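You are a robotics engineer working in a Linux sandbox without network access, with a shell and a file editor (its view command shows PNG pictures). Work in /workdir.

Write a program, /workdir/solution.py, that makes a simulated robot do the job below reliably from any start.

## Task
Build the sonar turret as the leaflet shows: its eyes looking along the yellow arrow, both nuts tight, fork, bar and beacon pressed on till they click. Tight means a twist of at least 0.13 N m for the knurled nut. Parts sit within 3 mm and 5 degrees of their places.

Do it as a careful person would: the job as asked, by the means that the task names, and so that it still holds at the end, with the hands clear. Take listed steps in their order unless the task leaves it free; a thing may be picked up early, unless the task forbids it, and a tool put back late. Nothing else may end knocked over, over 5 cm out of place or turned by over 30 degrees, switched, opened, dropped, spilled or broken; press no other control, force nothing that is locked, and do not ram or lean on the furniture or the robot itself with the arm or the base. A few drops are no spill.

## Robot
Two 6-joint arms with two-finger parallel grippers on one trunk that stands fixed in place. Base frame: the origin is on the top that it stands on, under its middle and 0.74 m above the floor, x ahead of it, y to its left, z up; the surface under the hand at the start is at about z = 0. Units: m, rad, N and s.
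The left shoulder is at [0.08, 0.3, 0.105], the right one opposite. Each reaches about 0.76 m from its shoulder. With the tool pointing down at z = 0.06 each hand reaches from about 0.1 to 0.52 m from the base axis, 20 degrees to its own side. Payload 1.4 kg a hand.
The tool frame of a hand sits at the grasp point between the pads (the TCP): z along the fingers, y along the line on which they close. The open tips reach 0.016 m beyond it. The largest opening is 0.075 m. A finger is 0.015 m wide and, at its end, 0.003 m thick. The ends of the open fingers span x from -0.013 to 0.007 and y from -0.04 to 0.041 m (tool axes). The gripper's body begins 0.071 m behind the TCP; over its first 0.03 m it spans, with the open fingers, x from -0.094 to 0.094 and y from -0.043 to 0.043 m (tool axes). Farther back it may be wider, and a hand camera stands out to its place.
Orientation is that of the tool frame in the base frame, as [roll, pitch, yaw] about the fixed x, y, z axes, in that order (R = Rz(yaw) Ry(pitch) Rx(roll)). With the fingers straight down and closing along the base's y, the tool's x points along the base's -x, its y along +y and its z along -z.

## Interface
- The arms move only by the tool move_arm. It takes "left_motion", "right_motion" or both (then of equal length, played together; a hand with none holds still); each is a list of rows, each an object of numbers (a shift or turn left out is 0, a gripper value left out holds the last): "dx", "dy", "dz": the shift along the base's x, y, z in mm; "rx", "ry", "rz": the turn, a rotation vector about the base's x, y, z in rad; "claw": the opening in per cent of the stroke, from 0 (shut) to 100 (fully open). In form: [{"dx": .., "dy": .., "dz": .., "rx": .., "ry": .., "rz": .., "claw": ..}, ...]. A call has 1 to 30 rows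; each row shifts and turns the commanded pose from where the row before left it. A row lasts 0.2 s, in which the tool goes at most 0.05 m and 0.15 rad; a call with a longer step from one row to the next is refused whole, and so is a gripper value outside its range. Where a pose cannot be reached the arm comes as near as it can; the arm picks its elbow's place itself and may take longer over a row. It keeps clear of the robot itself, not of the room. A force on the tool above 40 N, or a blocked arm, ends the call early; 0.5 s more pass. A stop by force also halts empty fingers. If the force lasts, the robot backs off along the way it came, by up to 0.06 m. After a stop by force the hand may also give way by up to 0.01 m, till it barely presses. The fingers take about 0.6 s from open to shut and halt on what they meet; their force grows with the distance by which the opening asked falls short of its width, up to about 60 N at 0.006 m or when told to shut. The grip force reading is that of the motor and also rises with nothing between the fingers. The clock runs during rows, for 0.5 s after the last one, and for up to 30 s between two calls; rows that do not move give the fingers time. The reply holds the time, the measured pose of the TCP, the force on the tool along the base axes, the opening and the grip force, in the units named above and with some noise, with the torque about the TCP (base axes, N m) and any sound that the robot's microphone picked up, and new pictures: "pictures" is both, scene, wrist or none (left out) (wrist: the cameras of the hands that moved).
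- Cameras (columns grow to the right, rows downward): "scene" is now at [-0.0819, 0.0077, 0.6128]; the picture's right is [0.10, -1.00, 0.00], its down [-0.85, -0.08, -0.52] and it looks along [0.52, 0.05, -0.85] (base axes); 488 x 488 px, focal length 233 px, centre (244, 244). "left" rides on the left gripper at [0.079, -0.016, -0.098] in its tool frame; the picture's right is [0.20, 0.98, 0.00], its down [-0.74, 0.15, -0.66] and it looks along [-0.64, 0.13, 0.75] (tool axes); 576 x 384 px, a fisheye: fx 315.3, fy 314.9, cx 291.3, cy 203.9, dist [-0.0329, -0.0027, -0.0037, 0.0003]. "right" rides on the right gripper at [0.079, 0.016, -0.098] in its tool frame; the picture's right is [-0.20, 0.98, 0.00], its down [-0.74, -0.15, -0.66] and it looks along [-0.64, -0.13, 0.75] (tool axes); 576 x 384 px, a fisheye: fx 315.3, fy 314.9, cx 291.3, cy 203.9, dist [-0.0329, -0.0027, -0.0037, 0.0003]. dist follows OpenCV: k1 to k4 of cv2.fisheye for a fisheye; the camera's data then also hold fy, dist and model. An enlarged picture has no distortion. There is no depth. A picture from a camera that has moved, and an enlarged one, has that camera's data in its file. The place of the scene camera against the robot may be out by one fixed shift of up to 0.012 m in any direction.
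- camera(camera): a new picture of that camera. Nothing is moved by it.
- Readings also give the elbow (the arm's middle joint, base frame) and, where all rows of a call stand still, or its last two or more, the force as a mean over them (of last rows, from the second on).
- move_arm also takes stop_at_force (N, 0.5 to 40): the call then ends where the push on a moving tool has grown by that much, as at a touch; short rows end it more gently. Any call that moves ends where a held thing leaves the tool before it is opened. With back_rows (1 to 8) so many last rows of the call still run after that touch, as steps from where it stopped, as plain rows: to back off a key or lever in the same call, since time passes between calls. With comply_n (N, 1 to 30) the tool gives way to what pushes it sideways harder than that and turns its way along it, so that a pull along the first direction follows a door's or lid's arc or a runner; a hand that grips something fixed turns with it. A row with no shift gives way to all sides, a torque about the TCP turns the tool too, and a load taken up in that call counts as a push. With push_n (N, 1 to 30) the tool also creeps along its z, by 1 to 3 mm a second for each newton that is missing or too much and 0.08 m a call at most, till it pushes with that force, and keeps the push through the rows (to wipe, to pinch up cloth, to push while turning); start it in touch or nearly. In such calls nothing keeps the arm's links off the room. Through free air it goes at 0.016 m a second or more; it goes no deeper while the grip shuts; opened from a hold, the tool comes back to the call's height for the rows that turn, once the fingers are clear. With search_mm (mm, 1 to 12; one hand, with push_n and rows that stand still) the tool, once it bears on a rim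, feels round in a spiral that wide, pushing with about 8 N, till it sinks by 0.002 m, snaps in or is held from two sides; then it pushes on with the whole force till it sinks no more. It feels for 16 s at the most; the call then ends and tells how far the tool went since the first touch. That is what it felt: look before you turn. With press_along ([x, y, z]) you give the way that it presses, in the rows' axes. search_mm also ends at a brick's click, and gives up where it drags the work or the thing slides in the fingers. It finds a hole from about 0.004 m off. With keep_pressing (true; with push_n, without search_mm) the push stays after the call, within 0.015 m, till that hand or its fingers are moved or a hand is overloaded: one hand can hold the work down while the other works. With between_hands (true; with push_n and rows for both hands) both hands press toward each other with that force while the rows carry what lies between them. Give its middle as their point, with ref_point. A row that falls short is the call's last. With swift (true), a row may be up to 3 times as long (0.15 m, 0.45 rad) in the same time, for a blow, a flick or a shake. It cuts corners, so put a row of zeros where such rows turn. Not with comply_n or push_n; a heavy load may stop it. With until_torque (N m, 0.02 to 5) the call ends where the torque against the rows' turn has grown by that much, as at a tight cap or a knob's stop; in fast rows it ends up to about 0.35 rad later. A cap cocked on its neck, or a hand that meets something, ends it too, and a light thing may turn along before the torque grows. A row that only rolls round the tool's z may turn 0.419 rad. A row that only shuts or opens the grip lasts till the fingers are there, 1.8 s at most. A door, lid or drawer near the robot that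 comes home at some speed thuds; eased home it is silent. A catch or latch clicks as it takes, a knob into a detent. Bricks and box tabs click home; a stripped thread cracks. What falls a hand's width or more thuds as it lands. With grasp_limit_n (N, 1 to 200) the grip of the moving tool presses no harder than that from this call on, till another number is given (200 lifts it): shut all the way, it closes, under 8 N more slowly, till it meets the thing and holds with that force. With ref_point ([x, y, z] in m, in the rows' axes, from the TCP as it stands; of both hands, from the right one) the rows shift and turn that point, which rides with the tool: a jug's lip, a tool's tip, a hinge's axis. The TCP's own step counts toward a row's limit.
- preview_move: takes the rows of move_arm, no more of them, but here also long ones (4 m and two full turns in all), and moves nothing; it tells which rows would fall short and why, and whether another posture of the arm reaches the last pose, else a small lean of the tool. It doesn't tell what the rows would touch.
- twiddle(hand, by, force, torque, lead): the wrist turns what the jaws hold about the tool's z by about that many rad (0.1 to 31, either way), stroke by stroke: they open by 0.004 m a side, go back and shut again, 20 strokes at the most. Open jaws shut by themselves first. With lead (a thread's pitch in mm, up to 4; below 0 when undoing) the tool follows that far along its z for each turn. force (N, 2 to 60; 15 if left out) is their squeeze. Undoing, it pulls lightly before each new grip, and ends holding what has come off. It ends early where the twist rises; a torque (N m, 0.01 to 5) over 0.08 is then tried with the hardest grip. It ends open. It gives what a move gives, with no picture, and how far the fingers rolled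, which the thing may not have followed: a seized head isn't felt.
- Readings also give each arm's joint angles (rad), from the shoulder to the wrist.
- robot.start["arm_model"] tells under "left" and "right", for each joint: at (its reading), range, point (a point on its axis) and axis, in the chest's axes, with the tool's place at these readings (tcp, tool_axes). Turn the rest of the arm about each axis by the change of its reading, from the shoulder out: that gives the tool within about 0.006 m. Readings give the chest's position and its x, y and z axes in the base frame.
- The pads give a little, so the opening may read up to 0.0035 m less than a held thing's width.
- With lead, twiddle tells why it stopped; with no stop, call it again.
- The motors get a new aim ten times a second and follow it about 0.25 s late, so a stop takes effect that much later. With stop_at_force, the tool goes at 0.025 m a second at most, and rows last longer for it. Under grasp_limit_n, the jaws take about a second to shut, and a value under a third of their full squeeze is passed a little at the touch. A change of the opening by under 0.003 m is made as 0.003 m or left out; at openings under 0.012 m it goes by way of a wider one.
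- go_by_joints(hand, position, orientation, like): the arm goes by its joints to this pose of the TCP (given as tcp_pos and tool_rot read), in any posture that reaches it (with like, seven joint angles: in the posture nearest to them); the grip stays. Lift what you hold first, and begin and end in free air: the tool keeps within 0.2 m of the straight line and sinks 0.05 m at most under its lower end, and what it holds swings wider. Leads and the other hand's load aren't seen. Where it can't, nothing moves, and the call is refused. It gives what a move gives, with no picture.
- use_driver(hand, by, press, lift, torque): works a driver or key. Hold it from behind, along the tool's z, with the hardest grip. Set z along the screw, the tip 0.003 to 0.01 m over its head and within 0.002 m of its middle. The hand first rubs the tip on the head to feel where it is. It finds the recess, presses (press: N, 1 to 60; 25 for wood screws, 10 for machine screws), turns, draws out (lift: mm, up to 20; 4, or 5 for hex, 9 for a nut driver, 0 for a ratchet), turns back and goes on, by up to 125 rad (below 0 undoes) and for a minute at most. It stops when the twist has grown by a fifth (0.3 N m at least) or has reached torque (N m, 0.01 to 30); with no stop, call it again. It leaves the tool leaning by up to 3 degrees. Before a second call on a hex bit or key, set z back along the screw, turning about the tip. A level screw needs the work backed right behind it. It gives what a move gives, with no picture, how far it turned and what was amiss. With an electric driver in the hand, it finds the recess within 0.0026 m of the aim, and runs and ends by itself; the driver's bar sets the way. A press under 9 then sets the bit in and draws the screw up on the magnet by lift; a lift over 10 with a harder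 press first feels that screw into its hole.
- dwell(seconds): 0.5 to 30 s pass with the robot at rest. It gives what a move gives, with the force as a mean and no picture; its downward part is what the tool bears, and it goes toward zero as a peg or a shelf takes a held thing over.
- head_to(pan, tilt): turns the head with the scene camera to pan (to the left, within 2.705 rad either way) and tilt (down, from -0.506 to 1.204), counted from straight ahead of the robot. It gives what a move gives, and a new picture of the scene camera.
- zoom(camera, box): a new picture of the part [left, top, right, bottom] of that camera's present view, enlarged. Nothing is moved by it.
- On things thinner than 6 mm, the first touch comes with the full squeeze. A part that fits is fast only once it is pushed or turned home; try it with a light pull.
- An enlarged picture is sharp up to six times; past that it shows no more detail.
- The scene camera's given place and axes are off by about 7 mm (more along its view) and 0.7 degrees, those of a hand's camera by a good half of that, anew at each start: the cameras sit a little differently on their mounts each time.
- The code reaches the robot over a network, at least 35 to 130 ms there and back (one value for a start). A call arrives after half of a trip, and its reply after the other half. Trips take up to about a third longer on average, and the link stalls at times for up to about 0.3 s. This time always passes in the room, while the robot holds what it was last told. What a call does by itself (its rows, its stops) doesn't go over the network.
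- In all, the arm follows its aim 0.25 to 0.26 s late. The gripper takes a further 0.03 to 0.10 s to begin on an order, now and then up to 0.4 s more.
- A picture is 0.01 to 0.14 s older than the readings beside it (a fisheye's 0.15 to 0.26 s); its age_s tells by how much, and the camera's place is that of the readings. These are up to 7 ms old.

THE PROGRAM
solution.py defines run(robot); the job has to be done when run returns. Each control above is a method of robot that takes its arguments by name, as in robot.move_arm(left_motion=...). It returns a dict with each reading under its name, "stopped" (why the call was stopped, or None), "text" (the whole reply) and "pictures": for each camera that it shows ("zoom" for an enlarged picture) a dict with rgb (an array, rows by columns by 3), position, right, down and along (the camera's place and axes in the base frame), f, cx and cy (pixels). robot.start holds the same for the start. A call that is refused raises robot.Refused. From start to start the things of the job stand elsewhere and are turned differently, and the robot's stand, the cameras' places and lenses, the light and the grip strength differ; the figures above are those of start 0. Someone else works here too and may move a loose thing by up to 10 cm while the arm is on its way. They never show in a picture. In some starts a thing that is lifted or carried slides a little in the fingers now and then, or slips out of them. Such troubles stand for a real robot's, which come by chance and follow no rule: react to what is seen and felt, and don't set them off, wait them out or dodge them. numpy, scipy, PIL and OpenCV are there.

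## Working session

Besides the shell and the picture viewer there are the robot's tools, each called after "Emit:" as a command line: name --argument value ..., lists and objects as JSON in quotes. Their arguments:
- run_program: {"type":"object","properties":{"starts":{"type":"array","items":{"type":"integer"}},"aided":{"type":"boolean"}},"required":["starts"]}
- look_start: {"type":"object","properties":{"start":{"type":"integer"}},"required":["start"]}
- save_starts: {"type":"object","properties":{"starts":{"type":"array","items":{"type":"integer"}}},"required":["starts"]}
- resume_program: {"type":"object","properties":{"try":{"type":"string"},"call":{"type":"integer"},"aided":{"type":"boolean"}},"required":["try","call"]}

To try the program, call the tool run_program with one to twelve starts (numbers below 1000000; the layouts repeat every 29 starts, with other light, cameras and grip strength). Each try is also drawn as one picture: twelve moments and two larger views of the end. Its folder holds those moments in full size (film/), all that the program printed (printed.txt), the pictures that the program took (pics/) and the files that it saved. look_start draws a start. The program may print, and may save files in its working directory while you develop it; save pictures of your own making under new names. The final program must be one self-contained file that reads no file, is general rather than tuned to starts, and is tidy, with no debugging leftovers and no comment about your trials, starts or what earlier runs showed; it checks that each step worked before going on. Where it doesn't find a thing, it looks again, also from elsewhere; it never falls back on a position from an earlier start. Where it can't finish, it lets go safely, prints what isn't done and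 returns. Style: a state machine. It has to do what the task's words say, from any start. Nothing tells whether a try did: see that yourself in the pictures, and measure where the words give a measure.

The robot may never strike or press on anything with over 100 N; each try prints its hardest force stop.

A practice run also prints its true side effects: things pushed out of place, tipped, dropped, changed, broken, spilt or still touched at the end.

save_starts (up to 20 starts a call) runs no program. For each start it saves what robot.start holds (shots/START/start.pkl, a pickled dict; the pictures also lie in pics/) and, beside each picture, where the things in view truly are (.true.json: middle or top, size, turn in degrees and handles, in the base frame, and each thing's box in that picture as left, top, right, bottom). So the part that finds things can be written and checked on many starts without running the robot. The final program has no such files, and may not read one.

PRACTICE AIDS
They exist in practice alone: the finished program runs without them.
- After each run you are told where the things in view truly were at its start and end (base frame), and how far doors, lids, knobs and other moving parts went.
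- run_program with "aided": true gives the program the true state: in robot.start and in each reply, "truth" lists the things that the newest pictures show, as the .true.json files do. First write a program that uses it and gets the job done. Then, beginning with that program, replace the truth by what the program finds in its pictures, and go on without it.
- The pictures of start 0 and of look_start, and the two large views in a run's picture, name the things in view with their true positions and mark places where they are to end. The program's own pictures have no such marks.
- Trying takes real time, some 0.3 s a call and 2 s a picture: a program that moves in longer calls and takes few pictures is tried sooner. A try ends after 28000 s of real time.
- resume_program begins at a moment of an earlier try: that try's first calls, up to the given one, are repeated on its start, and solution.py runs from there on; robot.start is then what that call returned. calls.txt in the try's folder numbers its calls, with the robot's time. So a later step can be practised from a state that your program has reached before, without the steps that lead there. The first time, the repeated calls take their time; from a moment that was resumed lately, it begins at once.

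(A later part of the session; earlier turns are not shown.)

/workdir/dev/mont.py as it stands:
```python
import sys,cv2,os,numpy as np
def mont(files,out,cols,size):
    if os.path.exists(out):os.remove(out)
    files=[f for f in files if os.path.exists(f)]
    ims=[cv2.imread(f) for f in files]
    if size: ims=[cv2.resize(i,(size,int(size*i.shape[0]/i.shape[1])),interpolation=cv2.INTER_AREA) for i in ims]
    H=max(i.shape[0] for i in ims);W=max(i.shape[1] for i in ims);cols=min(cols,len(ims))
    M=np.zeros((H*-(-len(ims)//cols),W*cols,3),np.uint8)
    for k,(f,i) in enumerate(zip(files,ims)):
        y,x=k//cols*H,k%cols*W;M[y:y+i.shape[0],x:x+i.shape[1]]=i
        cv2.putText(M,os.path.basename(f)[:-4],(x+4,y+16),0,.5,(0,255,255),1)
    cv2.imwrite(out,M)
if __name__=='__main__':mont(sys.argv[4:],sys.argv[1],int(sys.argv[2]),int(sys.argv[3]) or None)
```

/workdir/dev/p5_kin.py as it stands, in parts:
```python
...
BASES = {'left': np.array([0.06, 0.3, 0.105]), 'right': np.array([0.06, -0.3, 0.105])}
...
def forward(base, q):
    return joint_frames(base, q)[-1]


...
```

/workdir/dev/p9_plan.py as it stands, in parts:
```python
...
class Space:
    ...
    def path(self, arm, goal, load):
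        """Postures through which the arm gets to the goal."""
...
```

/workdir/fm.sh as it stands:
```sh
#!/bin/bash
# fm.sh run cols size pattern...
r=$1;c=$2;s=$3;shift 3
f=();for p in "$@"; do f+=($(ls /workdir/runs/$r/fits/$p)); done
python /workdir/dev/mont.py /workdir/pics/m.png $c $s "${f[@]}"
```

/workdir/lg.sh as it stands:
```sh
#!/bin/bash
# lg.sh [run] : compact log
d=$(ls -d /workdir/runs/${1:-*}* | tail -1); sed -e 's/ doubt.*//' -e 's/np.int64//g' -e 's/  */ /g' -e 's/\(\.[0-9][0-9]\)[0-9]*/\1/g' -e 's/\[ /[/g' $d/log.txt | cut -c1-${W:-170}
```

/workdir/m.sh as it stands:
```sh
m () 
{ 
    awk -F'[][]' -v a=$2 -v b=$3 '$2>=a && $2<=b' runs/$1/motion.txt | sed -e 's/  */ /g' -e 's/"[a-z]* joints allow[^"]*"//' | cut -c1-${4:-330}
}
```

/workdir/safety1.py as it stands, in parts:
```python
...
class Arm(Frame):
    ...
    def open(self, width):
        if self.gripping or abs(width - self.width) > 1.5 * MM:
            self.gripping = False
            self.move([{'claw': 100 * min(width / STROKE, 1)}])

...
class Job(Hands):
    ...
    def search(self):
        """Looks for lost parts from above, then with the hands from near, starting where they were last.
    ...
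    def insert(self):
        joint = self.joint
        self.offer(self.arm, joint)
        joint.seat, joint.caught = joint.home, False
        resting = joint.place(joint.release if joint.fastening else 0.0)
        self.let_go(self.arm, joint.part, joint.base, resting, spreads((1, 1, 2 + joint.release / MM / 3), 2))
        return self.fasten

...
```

```bash
cd /workdir; W=200 ./lg.sh 058_start23 | awk -F'[][]' '$2>=490 && $2<=560' | grep -v 'see \|twist' | cut -c1-130 | awk '/fetch the sensor/{exit} 1' | tail -22; . ./m.sh;  m 058_start23 430 434 140; ./fm.sh 058_start23 3 500 '432*fork*jpg' '456*fork*jpg' '333*nut*jpg'; python dev/mont.py pics/m.png 3 500 runs/058_start23/fits/432*fork*jpg runs/058_start22/fits/330*nut*jpg runs/058_start22/fits/333*nut*jpg
```

```text
[494] inspect True [-0.17 0.25 4.18 0.39 0.01 0.44]
[495] wiggle [-0.2 0.23 4.13 0.43 -0.63 0.13]
[496] wiggle [-0.47 -0.25 4.3 0.62 -0.85 0.33]
[499] inspect True [-0.79 -0.25 16.58 0.1 -0.07 0.38]
[502] wiggle [-0.68 0.17 4.36 0.28 -0.3 0.07]
[503] inspect True [-0.45 -0.06 4.32 0.3 -0.36 0.14]
[504] wiggle [0.04 -0.17 3.88 0.12 -0.1 -0.07]
[505] wiggle [-0.36 0.26 4.15 0.55 -0.48 -0.1 ]
[508] inspect True [-0.59 -0.38 16.36 -0.02 -0.09 -0.05]
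[511] wiggle [-0.13 1.7 3.89 0.2 0.66 0.55]
[512] inspect True [-0.1 1.04 3.95 0.16 0.69 0.59]
[513] wiggle [-0.11 1.17 4.14 0.53 0.23 0.46]
[514] wiggle [-0.41 0.3 3.6 0.52 0.3 0.84]
[517] == fasten the fork t=896 cpu=43
[518] inspect True [-0.1 0.52 3.73 -1.13 -0.11 1.4 ]
[523] inspect True [0.06 0.36 1.51 -0.34 -0.1 1.43]
[527] press 9 [-2. -0.86 0.61] [-1.18, -1.27, 8.9]
[528] press 16 [-2.2 -0.48 -0.59] [-1.01, -0.61, 14.88]
[529] move_arm {} None ['heard: snap']
[529] press 21 [-2.1 -1.24 -2. ] [-0.06, 0.58, 20.36]
[532] inspect True [0.06 0.14 0.18 -0.03 -0.17 1.25]
[532] checkpoint sensor
[430] l n2 t720.5 q [ 0.99 0.41 0.34 1.33 -0.83 -0.92] off [-0.2 0.6 -0.1 -0.5 -0.1 0.3] w57.3 F [0.3, 0.3, 0.0] []
[431] l n29 t726.9 q [ 0.99 0.41 0.36 1.29 -0.83 -0.93] off [ 2. -1.9 8.4 -1.5 -1. 1. ] w57.3 F [0.1, -0.2, 2.9] []
[433] l n14 t730.5 q [ 0.98 0.42 0.35 1.3 -0.82 -0.93] off [ 2.5 -1.8 10.1 -1.5 -0.7 0.8] w57.3 F [-1.0, -1.4, 3.0] []
[434] l n14 t733.9 q [ 0.98 0.42 0.35 1.31 -0.82 -0.93] off [ 2.7 -1.7 10.2 -1.8 -0.4 1. ] w57.3 F [-0.9, 1.0, 2.5] []ls: cannot access '/workdir/runs/058_start23/fits/333*nut*jpg': No such file or directory
```

View /workdir/pics/m.png

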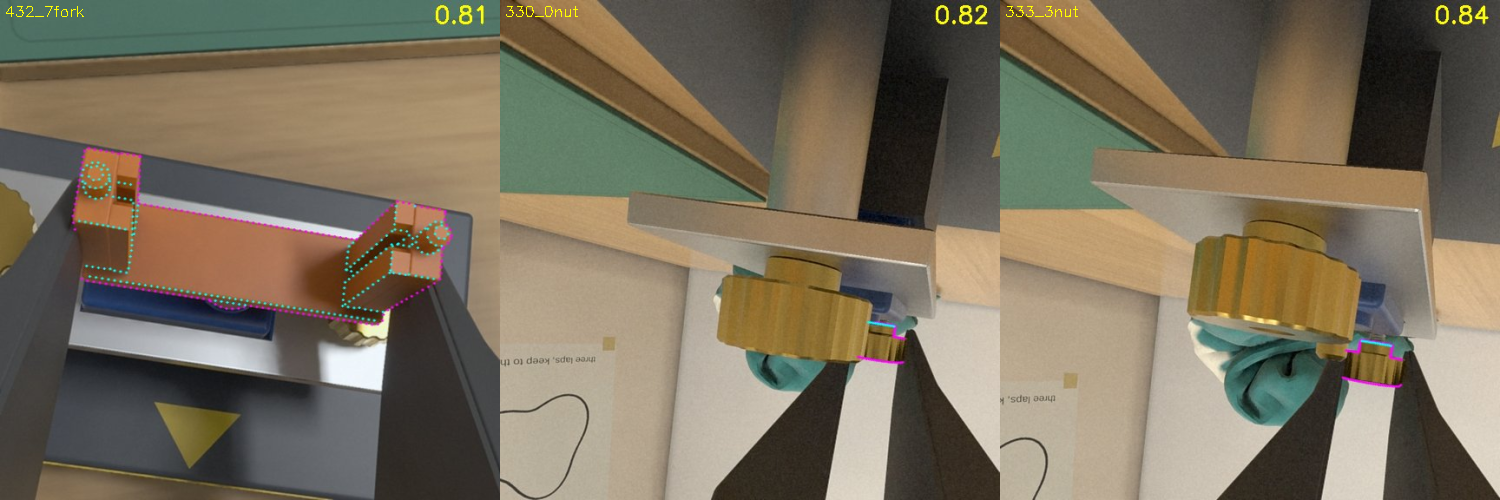

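```bash
cd /workdir; cat > dev/stat1.py <<'E'
import sys,re,glob;sys.path.insert(0,'/workdir/dev')
from p5_kin import *
rows=[]
for f in sorted(glob.glob('/workdir/runs/0[456]*/log.txt')):
    if int(f.split('/')[-2][:3])<int(sys.argv[1]):continue
    cur=None
    for l in open(f):
        m=re.search(r'== insert the (.*) t=',l)
        if m:cur=[m[1].split()[-1],f.split('/')[-2],None,0,0];continue
        if not cur:continue
        m=re.search(r'offer toolz \[(.*)\] q \[(.*)\]',l)
        if m:
            q=np.array(m[2].split(),float);T=forward(BASES['left'],q);cur[2]=(T[:3,:3]@at(79,-16,-98))[2];cur.append(np.degrees(np.arccos(-T[2,2])))
        if ' inspect ' in l:cur[3]+=1
        if '== ' in l:
            cur[4]='fasten' in l;rows.append(cur);cur=None
for name in 'servo plate nut fork sensor bar beacon'.split():
    print(name,' '.join(f"{r[2]:.0f}/{r[5]:.0f}:{(r[3]+1)//2}{'' if r[4] else 'X'}" for r in sorted(rows,key=lambda r:r[2]) if r[0]==name and (r[2]<75 or r[3]>2 or not r[4])),'| n',sum(r[0]==name for r in rows))
E
python dev/stat1.py 48
```

```text
Traceback (most recent call last):
  File "/workdir/dev/stat1.py", line 13, in <module>
    q=np.array(m[2].split(),float);T=forward(BASES['left'],q);cur[2]=(T[:3,:3]@at(79,-16,-98))[2];cur.append(np.degrees(np.arccos(-T[2,2])))
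                                                                               ^^
NameError: name 'at' is not defined
```

```bash
cd /workdir; wc -l dev/p*.py; cat dev/p8_robot.py
```

```text
    94 dev/p1_geom.py
   125 dev/p2_shape.py
    92 dev/p3_parts.py
   203 dev/p4_vision.py
    55 dev/p5_kin.py
   225 dev/p6_find.py
   101 dev/p7_belief.py
   229 dev/p8_robot.py
   352 dev/p9_plan.py
   281 dev/pa_bench.py
   263 dev/pb_hands.py
   323 dev/pc_job.py
     9 dev/plot.py
  2352 total
from p5_kin import *
from p7_belief import *


# ---------------------------------------------------------------- the robot's cameras and arms

STROKE = 0.075
ROW_KEYS, ROW_UNITS = ('dx', 'dy', 'dz', 'rx', 'ry', 'rz'), np.repeat([MM, 1], 3)
DRAWN_BACK, PARKED = np.array([(0, -0.6, 0, 1.4, 0, 0), (0, -0.25, -1.05, 1.3, 0, 0)])

# Sections of a finger along the tool's z: z, front x, back x, inner y, outer y.
FINGER = np.array([(16, 7, -4.73, -0.18, 2.77), (-4.24, 5.89, -22.79, 0.28, 6.78), (-36, 6.59, -53.78, 2.8, 17.26),
                   (-49, 7, -97, 4, 26)])


class Trouble(Exception):
    """A step did not go as it should."""


@functools.lru_cache(8)
def finger_shape(width):
    solids = []
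    for s in SIDES:
        corners = [[(x, s * (width / MM / 2 + y), z) for x, y in
                    ((front, inner), (front, outer), (back, inner), (back, inner + 1.5))]
                   for z, front, back, inner, outer in FINGER]
        solids += [Solid(a + b, 'black') for a, b in zip(corners, corners[1:])]
    return Shape(solids, floor=-24 * MM)


def read_tool(reply, side):
    return pose(Rotation.from_euler('xyz', reply[side + '_tool_rot']).as_matrix(), reply[side + '_tcp_pos'])


def straight_rows(step, pace=0.045):
    """Equal rows for a shift and a turn, each shifting by no more than the pace."""
    n = int(max(norm(step[:3]) / pace, norm(step[3:]) / 0.145)) + 1
    return [dict(zip(ROW_KEYS, (step / ROW_UNITS / n).tolist()))] * n


def rows_through(poses):
    return [row for A, B in zip(poses, poses[1:]) for row in straight_rows(difference(B, A))]


class Link:
    """The line to the robot; keeps the arms' readings fresh and counts the snaps that are heard."""

    def __init__(self, robot):
        self.robot, self.arms, self.reply, self.snaps = robot, [], robot.start, 0

    def __call__(self, control, **arguments):
        try:
            self.reply = getattr(self.robot, control)(**arguments)
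        except self.robot.Refused as refusal:
            raise Trouble(f'{control} was refused: {refusal}')
        self.snaps += any(sound in str(self.reply.get('heard')) for sound in ('snap', 'click'))
        for arm in self.arms if control != 'zoom' else ():
            arm.read(self.reply)
        return self.reply


class Fingers(Frame):
    name = 'fingers'

    @property
    def shape(self):
        return finger_shape(self.parent.width)


class HandCamera(Frame):
    def __init__(self, belief, arm, picture):
        super().__init__(belief, arm, inv(arm.read_pose) @ camera_pose(picture), spreads(3.5, 0.35))
        self.arm, self.bias = arm, 0.0
        self.focal, self.centre = np.array([picture['f'], picture['fy']]), np.array([picture['cx'], picture['cy']])
        self.distortion, self.size = picture['dist'], np.array(picture['rgb'].shape[1::-1])

    def pixels(self, seen):
        """Of points in the camera's frame, in its fisheye picture."""
        angle = np.arctan2(norm(seen[..., :2]), seen[..., 2])[..., None]
        bent = angle * (1 + sum(k * angle ** (2 * i + 2) for i, k in enumerate(self.distortion)))
        return self.centre + self.focal * bent * unit(seen[..., :2])

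    def view(self, points, margin):
        """An enlarged picture of the points, with a margin (m) round them."""
        seen = apply(inv(self.pose), points)
        pixels = np.clip(self.pixels(seen), 0, self.size)
        low, high = pixels.min(0), pixels.max(0)
        side = np.clip((high - low).max() + 2 * margin * self.focal[0] / norm(seen).min(), 160, self.size[1])
        corner = np.clip((low + high - side) / 2, 0, self.size - side)
        bounds = [*corner.tolist(), *(corner + side).tolist()]
        picture = self.arm.link('zoom', camera=self.arm.side, box=bounds)['pictures']['zoom']
        view = View(picture, self.pose, self.bias)
        self.bias = view.bias
        return view


class Arm(Frame):
    """The frame is the tool's. Each joint is off its reading by a fixed amount, by play that
    changes as it moves, and by a flex that grows with its load's lever."""

    OFFSET = np.array([1.5, 1.5, 1.5, 1.5, 1.5, 3.5]) * DEG
    PLAY = np.array([0.15, 0.15, 0.15, 0.3, 0.3, 0.4]) * DEG
    FLEX, FLEX_SPREAD = np.full(6, 3 * DEG), np.full(6, 2 * DEG)
    WEIGHT_AT = np.array([-0.044, 0, -0.11])
    STIFFNESS = np.array([80, 80, 80, 10, 10, 10])

    def __init__(self, belief, stand, link, side):
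        self.link, self.side, self.base = link, side, BASES[side]
        self.errors = np.array([np.zeros(6), np.zeros(6), self.FLEX])
        self.q = inverse(self.base, read_tool(link.reply, side))
        super().__init__(belief, stand, None, np.diag(np.square(np.r_[self.OFFSET, self.PLAY, self.FLEX_SPREAD])))
        self.read(link.reply)
        self.command, self.gripping, self.refused = self.read_pose, False, []
        link.arms.append(self)
        self.camera = HandCamera(belief, self, link.reply['pictures'][side])
        self.fingers = Fingers(belief, self, np.eye(4), spreads(0, 0), finger_shape(STROKE).centre)

    def read(self, reply):
        self.read_pose, self.width = read_tool(reply, self.side), reply[self.side + '_grip_width']
        q = inverse(self.base, self.read_pose)
        q = np.where(np.isnan(q), self.q, q)
        travel = np.maximum(np.abs(q - self.q) - 0.001, 0)
        kept = np.exp(-(travel + 0.2 * travel.max()) / 0.1)
        play = np.arange(6, 12) + self.slots.start
        self.belief.P[play] *= kept[:, None]
        self.belief.P[:, play] *= kept
        self.belief.P[play, play] += (1 - kept ** 2) * self.PLAY ** 2
        self.errors[1] *= kept
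        self.q, self.levers = q, self.levers_at(q)
        self.correct(np.zeros(18))

    def levers_at(self, q):
        frames = joint_frames(self.base, q)
        return -jacobian(frames, apply(frames[-1], self.WEIGHT_AT))[2]

    def bend(self, levers):
        return self.errors[0] + self.errors[1] + self.errors[2] * levers

    def correct(self, step):
        self.errors += step.reshape(3, 6)
        self.frames = joint_frames(self.base, self.q + self.bend(self.levers))
        self.local = self.frames[-1]

    def own_slope(self, point):
        J = jacobian(self.parent.pose @ self.frames, point)
        return np.c_[J, J, J * self.levers]

    def posture(self, T):
        """The readings at which the tool truly has the pose, or each of a stack of poses."""
        q = inverse(self.base, inv(self.parent.pose) @ T)
        return q - self.bend(self.levers_at(q) if q.ndim == 1 else self.levers)

    def skeleton(self, q):
        """The joints' frames in the room at these readings."""
        return self.parent.pose @ joint_frames(self.base, q + self.bend(self.levers))

    def play(self, rows, **options):
        """Runs rows; gives the last reply."""
        for first in range(0, len(rows), 30):
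            reply = self.link('move_arm', **{self.side + '_motion': rows[first:first + 30]}, **options)
            if reply['stopped'] or 'leant on' in reply['text']:
                self.command = self.read_pose
                raise Trouble(f"the {self.side} arm was stopped: {reply['stopped'] or 'it touched something'}")
            for row in rows[first:first + 30]:
                self.command = nudge(self.command, np.array([row.get(key, 0) for key in ROW_KEYS]) * ROW_UNITS)
        return reply

    def move(self, rows, **options):
        """Runs rows in free air. Where they end is what later presses are reckoned from."""
        self.play(rows, **options)
        self.command = self.read_pose

    def follow(self, postures):
        """Goes by its joints through the postures, with a breath at each."""
        rows = []
        for a, b in zip([self.q] + postures, postures):
            poses = forward(self.base, np.linspace(a, b, 21))
            steps = np.array([difference(B, A) for A, B in zip(poses, poses[1:])])
            n = int(21 * max(norm(steps[:, :3]).max() / 0.045, norm(steps[:, 3:]).max() / 0.14)) + 1
            rows += rows_through(forward(self.base, np.linspace(a, b, n + 1))) + [{}]
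        self.move(rows)
        if np.abs(self.q - postures[-1]).max() > 0.15:
            raise Trouble(f'the {self.side} arm fell short')

    def way_to(self, T):
        """The shift and turn, as read, that bring the tool truly to the pose."""
        q = self.posture(T)
        if leeway(q) < -0.01:
            raise Trouble(f"a pose is out of the {self.side} arm's reach")
        return difference(forward(self.base, q), self.read_pose)

    def glide(self, T, within=1.5 * MM, pace=15 * MM, tries=3):
        """Goes straight to the pose, and again by what it missed. Gives what it misses in the end."""
        for left in range(tries, -1, -1):
            step = self.way_to(T)
            missed = max(norm(step[:3]), 0.04 * norm(step[3:]))
            if not left and missed > 4 * MM and 'would meet' in self.link.reply['text']:
                self.refused.append(self.posture(T))
            if missed < within or not left:
                return missed
            self.move(straight_rows(step, pace) + [{}])

    def strained(self, T, force, point):
        """The command under which the tool, at the pose, presses with a force (a vector) at a point."""
        q = self.posture(T)
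        if leeway(q) < -0.01:
            raise Trouble(f"a pose is out of the {self.side} arm's reach")
        return forward(self.base, q + force @ jacobian(self.skeleton(q), point)[:3] / self.STIFFNESS)

    def press(self, T, force=ORIGIN, point=ORIGIN, pace=4 * MM):
        """Makes for the pose without minding what it misses, to press there with the force."""
        return self.play(straight_rows(difference(self.strained(T, force, point), self.command), pace) + [{}] * 2)

    def trace(self, poses, forces, point, **options):
        """Presses on its way through the poses, one a row."""
        commands = [self.strained(T, force, point) for T, force in zip(poses, forces)]
        return self.play(rows_through([self.command] + commands) + [{}] * 2, **options)

    def open(self, width):
        if self.gripping or abs(width - self.width) > 1.5 * MM:
            self.gripping = False
            self.move([{'claw': 100 * min(width / STROKE, 1)}])

    def shut(self, force, width):
        """Grips a thing of the width."""
        self.gripping = True
        self.play([{'claw': 0}], grasp_limit_n=force)
        if not -4 * MM < self.width - width < 2.5 * MM:
            raise Trouble(f'the {self.side} fingers closed to {self.width / MM:.0f} mm, not {width / MM:.0f} mm')
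```

```bash
cd /workdir; cat dev/p9_plan.py
```

```text
from p8_robot import *


# ---------------------------------------------------------------- free room for an arm

GAP = 6 * MM
HOVER = 35 * MM


def finger_points(zs, spacing):
    """Points of both fingers: x, y from the pad's face, z, the side, and 1 where the finger stands open."""
    points = []
    for z in zs:
        front, back, inner, outer = (np.interp(-z, -FINGER[:, 0], column) for column in FINGER.T[1:])
        for x, s in itertools.product(np.linspace(back, front, int((front - back) / spacing) + 2), SIDES):
            points += [(x, s * y, z, s, opened) for y, opened in ((inner + 1, 0), (inner, 1), (outer, 1))]
    return np.array(points) * (MM, MM, MM, 1, 1)


def housing_points():
    rack = box((-97, 10), (-45, 45), (-100, -52), 'black')
    motor = lathe(at(-44), [(34, -200), (34, -100)], 'black', sides=10)
    camera = lathe(at(87, 0, -110), [(16.5, -32), (16.5, 32)], 'black', Y, sides=12)
    stick = box((10, 72), (-18, 18), (-125, -95), 'black')
    return np.pad(np.vstack([skin(solid, 16 * MM) for solid in (rack, motor, camera, stick)]), ((0, 0), (0, 2)))


TIPS = finger_points(np.arange(16, -15, -3), 5)
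BODY = np.vstack([finger_points((-22, -31, -40, -49), 12), housing_points()])
WRIST = np.vstack([skin(lathe(at(74), [(31, 30), (31, 86)], 'black', sides=8), 22 * MM),
                   grid((30, 50), (-22, 22), (40, 86)) * MM])
GIRTH = 0.04 * np.vstack([circle(Z, 8), 0.7 * (circle(Z, 8) - Z), -Z])

# The robot keeps these balls of the gripper (middle, radius) off its upper arm and off these rods (ends, radius).
BALLS = np.array([(-9, 0, -6, 15), (-34, 0, -72, 52), (-60, 0, -128, 44), (77, 0, -113, 16)]) * MM
RODS = [(at(0, 0, 0), at(0, 0, 0.6), 0.035)]
RODS += [rod for x, y, _ in BASES.values() for rod in (
    (at(x, y, 0), at(x, y, 0.08), 0.056), (at(x + 0.009, y - 0.093, 0.038), at(x + 0.009, y + 0.093, 0.038), 0.033))]


def from_rod(points, a, b):
    along = np.clip(((points - a) * (b - a)).sum(-1) / ((b - a) ** 2).sum(-1), 0, 1)
    return norm(points - a - along[..., None] * (b - a))


def own_room(arm, q):
    """How far the gripper is from where the robot holds it off itself, for a stack of readings."""
    frames = joint_frames(arm.base, q)
    balls = BALLS[:, :3].copy()
    balls[-1, 1] = arm.camera.local[1, 3]
    balls = apply(frames[-1], balls)
    rods = RODS + [(*frames[1:3, :, None, :3, 3], 0.048)]
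    return np.min([from_rod(balls, a, b) - radius - BALLS[:, 3] for a, b, radius in rods], (0, 2))


def gripper_points(T, points, width, gap):
    """The points for a stack of tool poses, with the fingers gap off a thing of the width."""
    spread = points[:, 3] * (np.reshape(width, (-1, 1)) / 2 + points[:, 4] * gap)
    return apply(T, points[:, :3]) + spread[..., None] * T[:, None, :3, 1]


def way_up(T):
    """The direction nearest to upward in which open fingers slip off a thing."""
    return unit(Z - T[..., :3, 1] * T[..., 2:3, 1])


def shortfall(value, wanted):
    return np.clip(1 - value / wanted, 0, None)


class Space:
    """Judges tool poses and paths by the room that they leave. Costs are infinite where there is none."""

    def __init__(self, terrain):
        self.terrain = terrain
        self.tight = terrain.widened(1)
        self.close = self.tight.widened(3)
        self.near = self.close.widened(4)
        self.wide = self.near.widened(6).widened(6)

    def body_room(self, arm, q, width, gap, load=()):
        """Clearance of the arm and the gripper's body under a small and a large side margin."""
        frames = arm.skeleton(q)
        elbow, wrist, neck = frames[2:5, :, None, :3, 3]
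        spine = np.concatenate([elbow + (wrist - elbow) * np.linspace(0.3, 1, 7)[:, None],
                                (wrist + neck) / 2, neck], 1)
        points = [gripper_points(frames[-1], BODY, width, gap), apply(frames[3], WRIST),
                  (spine[:, :, None] + GIRTH).reshape(len(q), -1, 3)]
        points = np.concatenate(points + ([apply(frames[-1], load)] if len(load) else []), 1)
        from_other_arm = norm((points - apply(arm.parent.pose, arm.base * (1, -1, 1)))[..., :2]).min(1) - 0.06
        from_robot = np.minimum(own_room(arm, q), from_other_arm)
        return [np.minimum(side.clearances(points).min(1), from_robot) for side in (self.near, self.wide)]

    def costs(self, arm, T, width, gap=GAP, headroom=HOVER):
        """Of a stack of poses at which the fingers take or leave a thing. The arm should reach higher by
        the headroom, and must by a little."""
        width, costs = np.broadcast_to(width, len(T)), np.full(len(T), np.inf)
        i = np.flatnonzero((T[:, 2, 2] < -0.2) & (np.abs(T[:, 2, 1]) < 0.7))
        q = arm.posture(T[i])
        reach = np.minimum(leeway(q), leeway(arm.posture(shifted(T[i], 0.015 * Z))))
        for refused in arm.refused:
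            reach[np.abs(q - refused).max(1) < 0.12] = 0
        i, q, reach = (a[reach > 0.04] for a in (i, q, reach))
        tips = gripper_points(T[i], TIPS, width[i], gap)
        touch = np.minimum(self.tight.clearances(tips), self.tight.clearances(
            tips + 12 * MM * way_up(T[i])[:, None])).min(1)
        i, q, reach, tips, touch = (a[touch > 0.3 * MM] for a in (i, q, reach, tips, touch))
        if len(i):
            near, wide = self.body_room(arm, q, width[i], gap)
            reach = np.minimum(reach, leeway(arm.posture(shifted(T[i], headroom * Z)))).clip(0)
            costs[i] = (np.where(near > 2 * MM, 0, np.inf) + 2 * shortfall(reach, 0.3) ** 2 + 3 * (reach < 0.04)
                        + shortfall(touch, 2.5 * MM) + 1.5 * (self.close.clearances(tips).min(1) < 0)
                        + shortfall(near, 10 * MM) + 0.7 * (wide < 0)
                        + 0.4 * q[:, 4] ** 2 + 0.05 * q[:, 5] ** 2 + 0.7 * (1 + T[i, 2, 2]) + 4 * T[i, 2, 1] ** 2)
        return costs

    def hover(self, arm, T, load, least=0.0):
        """The nearest pose over T from which the hand may swing away. load is points in the tool's frame."""
        rises = np.arange(least, 0.09, 5 * MM)
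        tools = shifted(np.array([T] * len(rises)), rises[:, None] * way_up(T))
        q = arm.posture(tools)
        reached = np.logical_and.accumulate(leeway(q) > 0.02)
        if not reached.any():
            return T
        room = self.body_room(arm, q[reached], arm.width, 0, load)[0]
        return tools[np.minimum(room, 10 * MM).argmax()]

    def path(self, arm, goal, load):
        """Postures through which the arm gets to the goal."""
        def lifts(q):
            T = forward(arm.base, q)
            raised = [inverse(arm.base, shifted(T, h * Z)) for h in (0.03, 0.06, 0.1, 0.16)]
            raised += [q - a * np.eye(6)[1] for a in (0.2, 0.45, 0.8)] + [(q + PARKED) / 2]
            return [[]] + [[p] for p in raised if leeway(p) > 0.02]

        def cost(route):
            q = np.vstack([np.linspace(a, b, int(np.abs(b - a).max() / 0.05) + 2)
                           for a, b in zip([arm.q] + route, route)])
            near, wide = self.body_room(arm, q, arm.width, 0, load)
            tips = arm.skeleton(q)[-1, :, :3, 3]
            from_ends = np.minimum(norm(tips - tips[0]), norm(tips - tips[-1]))
            danger = (shortfall(near, np.minimum(0.02, min(near[0], near[-1]) / 2 + from_ends / 4).clip(MM)) * 10
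                      + shortfall(wide, 0.03).clip(0, 2) * np.minimum(from_ends / 0.05, 1))
            return 2 * danger.max() + norm(np.diff(tips, axis=0)).sum() + 0.03 * len(route), near.min(), near[[0, -1]]

        routes = [a + b + [goal] for a in lifts(arm.q) for b in lifts(goal)]
        (_, least, ends), route = min(((cost(route), route) for route in routes), key=lambda pair: pair[0][0])
        if least < min(0, *ends) - 2 * MM:
            raise Trouble(f'no free way for the {arm.side} arm')
        return route


# ---------------------------------------------------------------- ways to hold the parts

PITCH_STEP = 7.5 * DEG
LEANS, LEAN_COSTS = np.arange(-4, 5), np.array([9, 6, 1.4, 0.35, 0, 0.35, 1.4, 6, 9])
REGRIP_COST, HELPER_COST = 4.0, 3.0
DOWN = np.diag([-1.0, 1, -1])
SHUT, SHOVE_GAP = 2 * MM, 11 * MM


class Grips:
    """A table of tool poses in a part's frame, with a column for each pitch about the closing line.
    Holds are (closing line, point between the pads, width, how far the tips may pass that point, cost).
    Stands are the ways up on which the part may be set down."""

    def __init__(self, name, holds, stands, force):
        self.kind, self.holds, self.stands, self.force = KINDS[name], holds, unit(stands), force

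    def table(self):
        poses, widths, costs = [], [], []
        for axis, point, width, depths, cost in self.holds:
            for depth, y in itertools.product(depths, (axis, -axis)):
                z = Y if axis is Z else -Z
                start = pose(np.array([np.cross(y, z), y, z]).T, point * MM)
                poses.append([start @ turn(k * PITCH_STEP * Y) @ shift(at(-1.1, 0, depth - 16) * MM)
                              for k in range(48)])
                widths.append([width * MM] * 48)
                costs.append([cost + 0.15 * (depths[0] - depth)] * 48)
        poses, widths, costs = np.array(poses), np.array(widths), np.array(costs)
        for row in range(len(poses)):
            bite = self.bite(poses[row], widths[row, 0])
            costs[row] += np.where(bite > 1.8 * MM, 3 * shortfall(bite, 4.5 * MM), np.inf)
        points = gripper_points(poses.reshape(-1, 4, 4), BODY, widths, GAP)
        for solid in self.kind.shape.solids:
            near = np.argwhere(norm(points - solid.centre) < solid.radius)
            inside = (points[tuple(near.T)] @ solid.planes[:, :3].T + solid.planes[:, 3]).max(1) < 0
            costs.flat[near[inside, 0]] = np.inf
        return poses, widths, costs

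    def bite(self, tools, width):
        """How far the part's faces reach in between the pads; nothing where a wider piece is in the way."""
        x, y, z = np.moveaxis((self.kind.shape.skin - tools[:, None, :3, 3]) @ tools[:, :3, :3] / MM, -1, 0)
        inside = np.min([FINGER[0, 0] - z, FINGER[0, 1] - x, x - np.interp(-z, -FINGER[:, 0], FINGER[:, 2])], 0)
        free = np.where(np.abs(y) > width / MM / 2 + 0.8, inside, -9).max(1) < -1.5
        return MM * free * np.min([np.where(s * y > width / MM / 2 - 0.7, inside, -1).max(1) for s in SIDES], 0)

    def variants(self, T):
        """All poses in which the part looks and works the same as at T."""
        if not self.kind.is_round:
            return T @ np.array(self.kind.alike)
        level = np.arctan2(T[2, 1], T[2, 0]) if abs(T[2, 2]) < 0.9 else 0.0
        return T @ np.array([turn((level + spin) * Z) for spin in np.arange(0, 360, 15) * DEG])

    def rate(self, space, arm, T, gap=GAP):
        """For each grip its cost with the part at T, and the tool's pose."""
        poses, widths, costs = self.table
        tools = self.variants(T)[:, None, None] @ poses
        usable = np.broadcast_to(np.isfinite(costs), tools.shape[:3])
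        rated = np.full(usable.shape, np.inf)
        rated[usable] = space.costs(arm, tools[usable], np.broadcast_to(widths, usable.shape)[usable], gap)
        return rated.min(0), np.take_along_axis(tools, rated.argmin(0)[None, ..., None, None], 0)[0]

    def placings(self, terrain, spots):
        """Poses in which the part may be set down at the spots."""
        shape, found = self.kind.shape, []
        for up, spot in itertools.product(self.stands, spots):
            yaws = 1 if self.kind.is_round and abs(up[2]) > 0.9 else 12
            for yaw in np.arange(yaws) * 30 * DEG:
                R = rot(yaw * Z) @ rot(swing(up, Z))
                found.append(terrain.rest(shape, pose(R, spot - R @ shape.centre)))
        return found


GRIPS = {grips.kind.name: grips for grips in (
    Grips('foot', [(Y, at(0, 0, 25), 27.2, (11, 8), 0)], [Z], 45),
    Grips('servo', [(Y, at(0, 0, 29), 20, (7, 5), 0), (Y, at(0, 0, 17), 20, (7, 4), 0),
                    (X, at(0, 0, 27.5), 54, (6, 4, 2), 0.3), (X, at(0, 0, 14), 40, (6, 3), 0.3),
                    (Z, at(-8, 0, 18.3), 36.6, (6, 3), 0.5)], [Z, Y, -Y], 35),
    Grips('plate', [(Y, at(0, 0, 2), 35.6, (5, 3, 1), 0)], [Z], 35),
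    Grips('nut', [(Y, at(0, 0, 8), 19.5, (6, 4, 2, 0, -2), 0)], [Z, Y], 30),
    Grips('fork', [(X, at(0, 0, 24), 57.8, (6, 4, 2, 0), 0), (Y, at(0, 0, 11.8), 15.8, (4, 2), 0.5),
                   (Z, at(0, 0, 6.9), 13.8, (4, 2), 1)], [(0, 1, -0.07)], 35),
    Grips('sensor', [(X, at(0, 0, 21), 46, (4, 2, 0, -1), 0), (X, at(0, -7.5, 13), 38.9, (3, 1), 0),
                     (Z, at(0, 0, 13.5), 27, (4, 2), 0)], [Y, -Y, (0, 0.39, 0.92)], 40),
    Grips('bar', [(Y, at(0, 0, 6), 16, (4, 2), 0), (X, at(0, 0, 4), 62, (2, 0), 0.5),
                  (Z, at(0, 0, 8), 16, (5, 2), 0.5)], [Z, Y], 35),
    Grips('beacon', [(Y, at(0, 0, 16), 17.5, (6, 4, 2), 0)], [(0, 1, -0.05)], 35))}


def free_spots(terrain, radius, arms, count):
    """Level places with room for a thing of the radius, handy for the arms and some way apart."""
    coarse = terrain.widened(2).heights[::4, ::4]
    rough = cv2.morphologyEx(coarse, cv2.MORPH_GRADIENT, np.ones((3, 3))) > MM
    level = ~rough & (coarse < BOARD_TOP + MM) & terrain.usable[::4, ::4]
    room = 4 * MM * cv2.distanceTransform(level.astype(np.uint8), cv2.DIST_L2, 5)
    cells = np.argwhere(room > radius)
    points = np.c_[cells * 4 * MM + terrain.CORNER, coarse[tuple(cells.T)]]
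    merits = np.minimum(room[tuple(cells.T)] - radius, 0.05)
    for arm in arms:
        merits -= 8 * (norm(points[:, :2] - apply(arm.parent.pose, arm.base)[:2]) - 0.28) ** 2
    spots = []
    while len(spots) < count and np.isfinite(merits).any():
        spots.append(points[merits.argmax()])
        merits[norm(points - spots[-1]) < 0.07] = -np.inf
    return spots


class Plan:
    """The cheapest chain of picks that brings a part into a grip in which it can be put where it belongs.
    finish holds, for each arm, the cost of ending in each grip."""

    def __init__(self, grips, space, finish, T, shunned=()):
        self.grips, self.space, self.finish, self.onward, self.stops = grips, space, finish, dict(finish), []
        self.first = {arm: grips.rate(space, arm, T) for arm in finish}
        for arm, failed in shunned:
            costs, tools = self.first[arm]
            costs += 3 * ((tools[..., :3, :3] * failed[:3, :3]).sum((-1, -2)) > 1 + 2 * np.cos(20 * DEG))
        for arm in finish:
            self.first[arm][0][:] += 0 if np.isfinite(finish[arm]).any() else HELPER_COST
        if self.best()[0] > REGRIP_COST + 1:
            self.add_stops()

    def best(self):
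        """The cost of the whole chain, and the arm, grip and tool pose of its first pick."""
        options = []
        for arm, (costs, tools) in self.first.items():
            total = costs + self.grips.table[2] + self.onward[arm]
            grip = np.unravel_index(total.argmin(), total.shape)
            options.append((total[grip], arm, grip, tools[grip]))
        return min(options, key=lambda option: option[0])

    def shove(self, crowded, T):
        """For a part at T that cannot be taken: the cost of going on by shoving it, the arm, and the tool's poses
        behind it before and after. crowded is the space with the part in it. Where no shove makes the part free
        to take, one that gets it away from the arms' bases is best."""
        grips, space, shape = self.grips, self.space, self.grips.kind.shape
        points, middle = apply(T, shape.skin), apply(T, shape.centre)
        leans = np.vstack([ORIGIN] + [angle * DEG * circle(Z, 12) for angle in (15, 30, 42)])
        tools = np.array([pose(rot(lean) @ rot(yaw * DEG * Z) @ DOWN) @ shift(-at(1.1, 0, 16) * MM)
                          for lean in leans for yaw in range(0, 360, 30)])
        tools[:, 2, 3] += 2.5 * MM - gripper_points(tools, TIPS, SHUT, 0)[..., 2].min(1)
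        sunk = min(space.terrain.clearances(points).min(), 0) - 2 * MM
        bases = {arm: apply(arm.parent.pose, arm.base) * (1, 1, 0) for arm in self.first}
        options = [(np.inf, None, None, None)]
        for heading, arm in itertools.product(circle(Z, 16), self.first):
            in_line = np.abs((points - middle) @ np.cross(Z, heading)) < 8 * MM
            tip = middle * (1, 1, 0) - heading * (((middle - points[in_line]) @ heading).max() + SHOVE_GAP)
            floor = -space.close.clearances(tip) * Z
            starts = shifted(tools, tip + floor)
            costs = crowded.costs(arm, starts, SHUT, 0, 0.02)
            costs += np.inf if floor[2] + 6 * MM > points[in_line, 2].max() else 0
            for way in np.arange(0.015, 0.1, 0.015)[:, None] * heading:
                starts, costs = starts[np.isfinite(costs)], costs[np.isfinite(costs)]
                if not len(costs) or space.terrain.clearances(points + way).min() < sunk:
                    break
                reach = tip + way + heading * SHOVE_GAP / 2
                ends = shifted(turn(swing(tip - bases[arm], reach - bases[arm]), tip) @ starts, reach - tip)
                costs = np.maximum(costs, space.costs(arm, ends, SHUT, 0, 0.02))
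                there = space.terrain.rest(shape, shifted(T, way))
                rest = min(30 + 30 * shortfall(min(norm((middle + way - b)[:2]) for b in bases.values()), 0.15),
                           *((grips.rate(space, taker, there)[0] + grips.table[2] + self.onward[taker]).min()
                             for taker in self.first))
                options.append((costs.min() + rest + 5 * norm(way), arm, starts[costs.argmin()], ends[costs.argmin()]))
        return min(options, key=lambda option: option[0])

    def add_stops(self):
        """Allows for setting the part down and taking it anew, up to three times."""
        finish = self.finish
        takers = [arm for arm in finish if np.isfinite(finish[arm]).any()]
        nearest = min(finish, key=lambda arm: self.first[arm][0].min())
        arms = [arm for arm in finish if arm in takers or arm is nearest]
        spots = free_spots(self.space.terrain, self.grips.kind.shape.radius + 0.012, arms, 3)
        poses = self.grips.placings(self.space.terrain, spots)
        if not poses:
            return
        rated = {arm: np.array([self.grips.rate(self.space, arm, T)[0] for T in poses]) for arm in arms}
        for _ in range(3):
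            rest = REGRIP_COST + np.min([(rated[arm] + self.grips.table[2] + self.onward[arm]).min((1, 2))
                                         for arm in arms], 0)
            for arm in arms:
                setting = (rated[arm] + rest[:, None, None]).min(0)
                self.onward[arm] = np.min([finish[arm]] + [np.roll(setting, lean, 1) + cost
                                                           for lean, cost in zip(LEANS, LEAN_COSTS)], 0)
        self.stops = [(cost, T) for cost, T in zip(rest, poses) if np.isfinite(cost)]

    def set_down(self, arm, held, width):
        """For a part whose pose in the tool's frame is held: the cost of going on by way of a stop,
        the tool's pose there, and the pose in which the part will come to rest."""
        options = [(np.inf, None, None)]
        shape = self.grips.kind.shape
        for rest, T in self.stops:
            tools = self.grips.variants(T) @ inv(held)
            tools = tools[np.abs(tools[:, 2, 1]) < 0.2]
            middle, ground = apply(T, shape.centre), apply(T, shape.vertices)[:, 2].min()
            for lean, cost in zip(LEANS, LEAN_COSTS) if len(tools) else ():
                leaning = np.array([turn(lean * PITCH_STEP * tool[:3, 1], middle) @ tool for tool in tools])
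                leaning[:, 2, 3] += ground - apply(leaning @ held, shape.vertices)[..., 2].min(1)
                costs = self.space.costs(arm, leaning, width, GAP / 2)
                options.append((rest + cost + costs.min(), leaning[costs.argmin()], tools[costs.argmin()] @ held))
        return min(options, key=lambda option: option[0])
```

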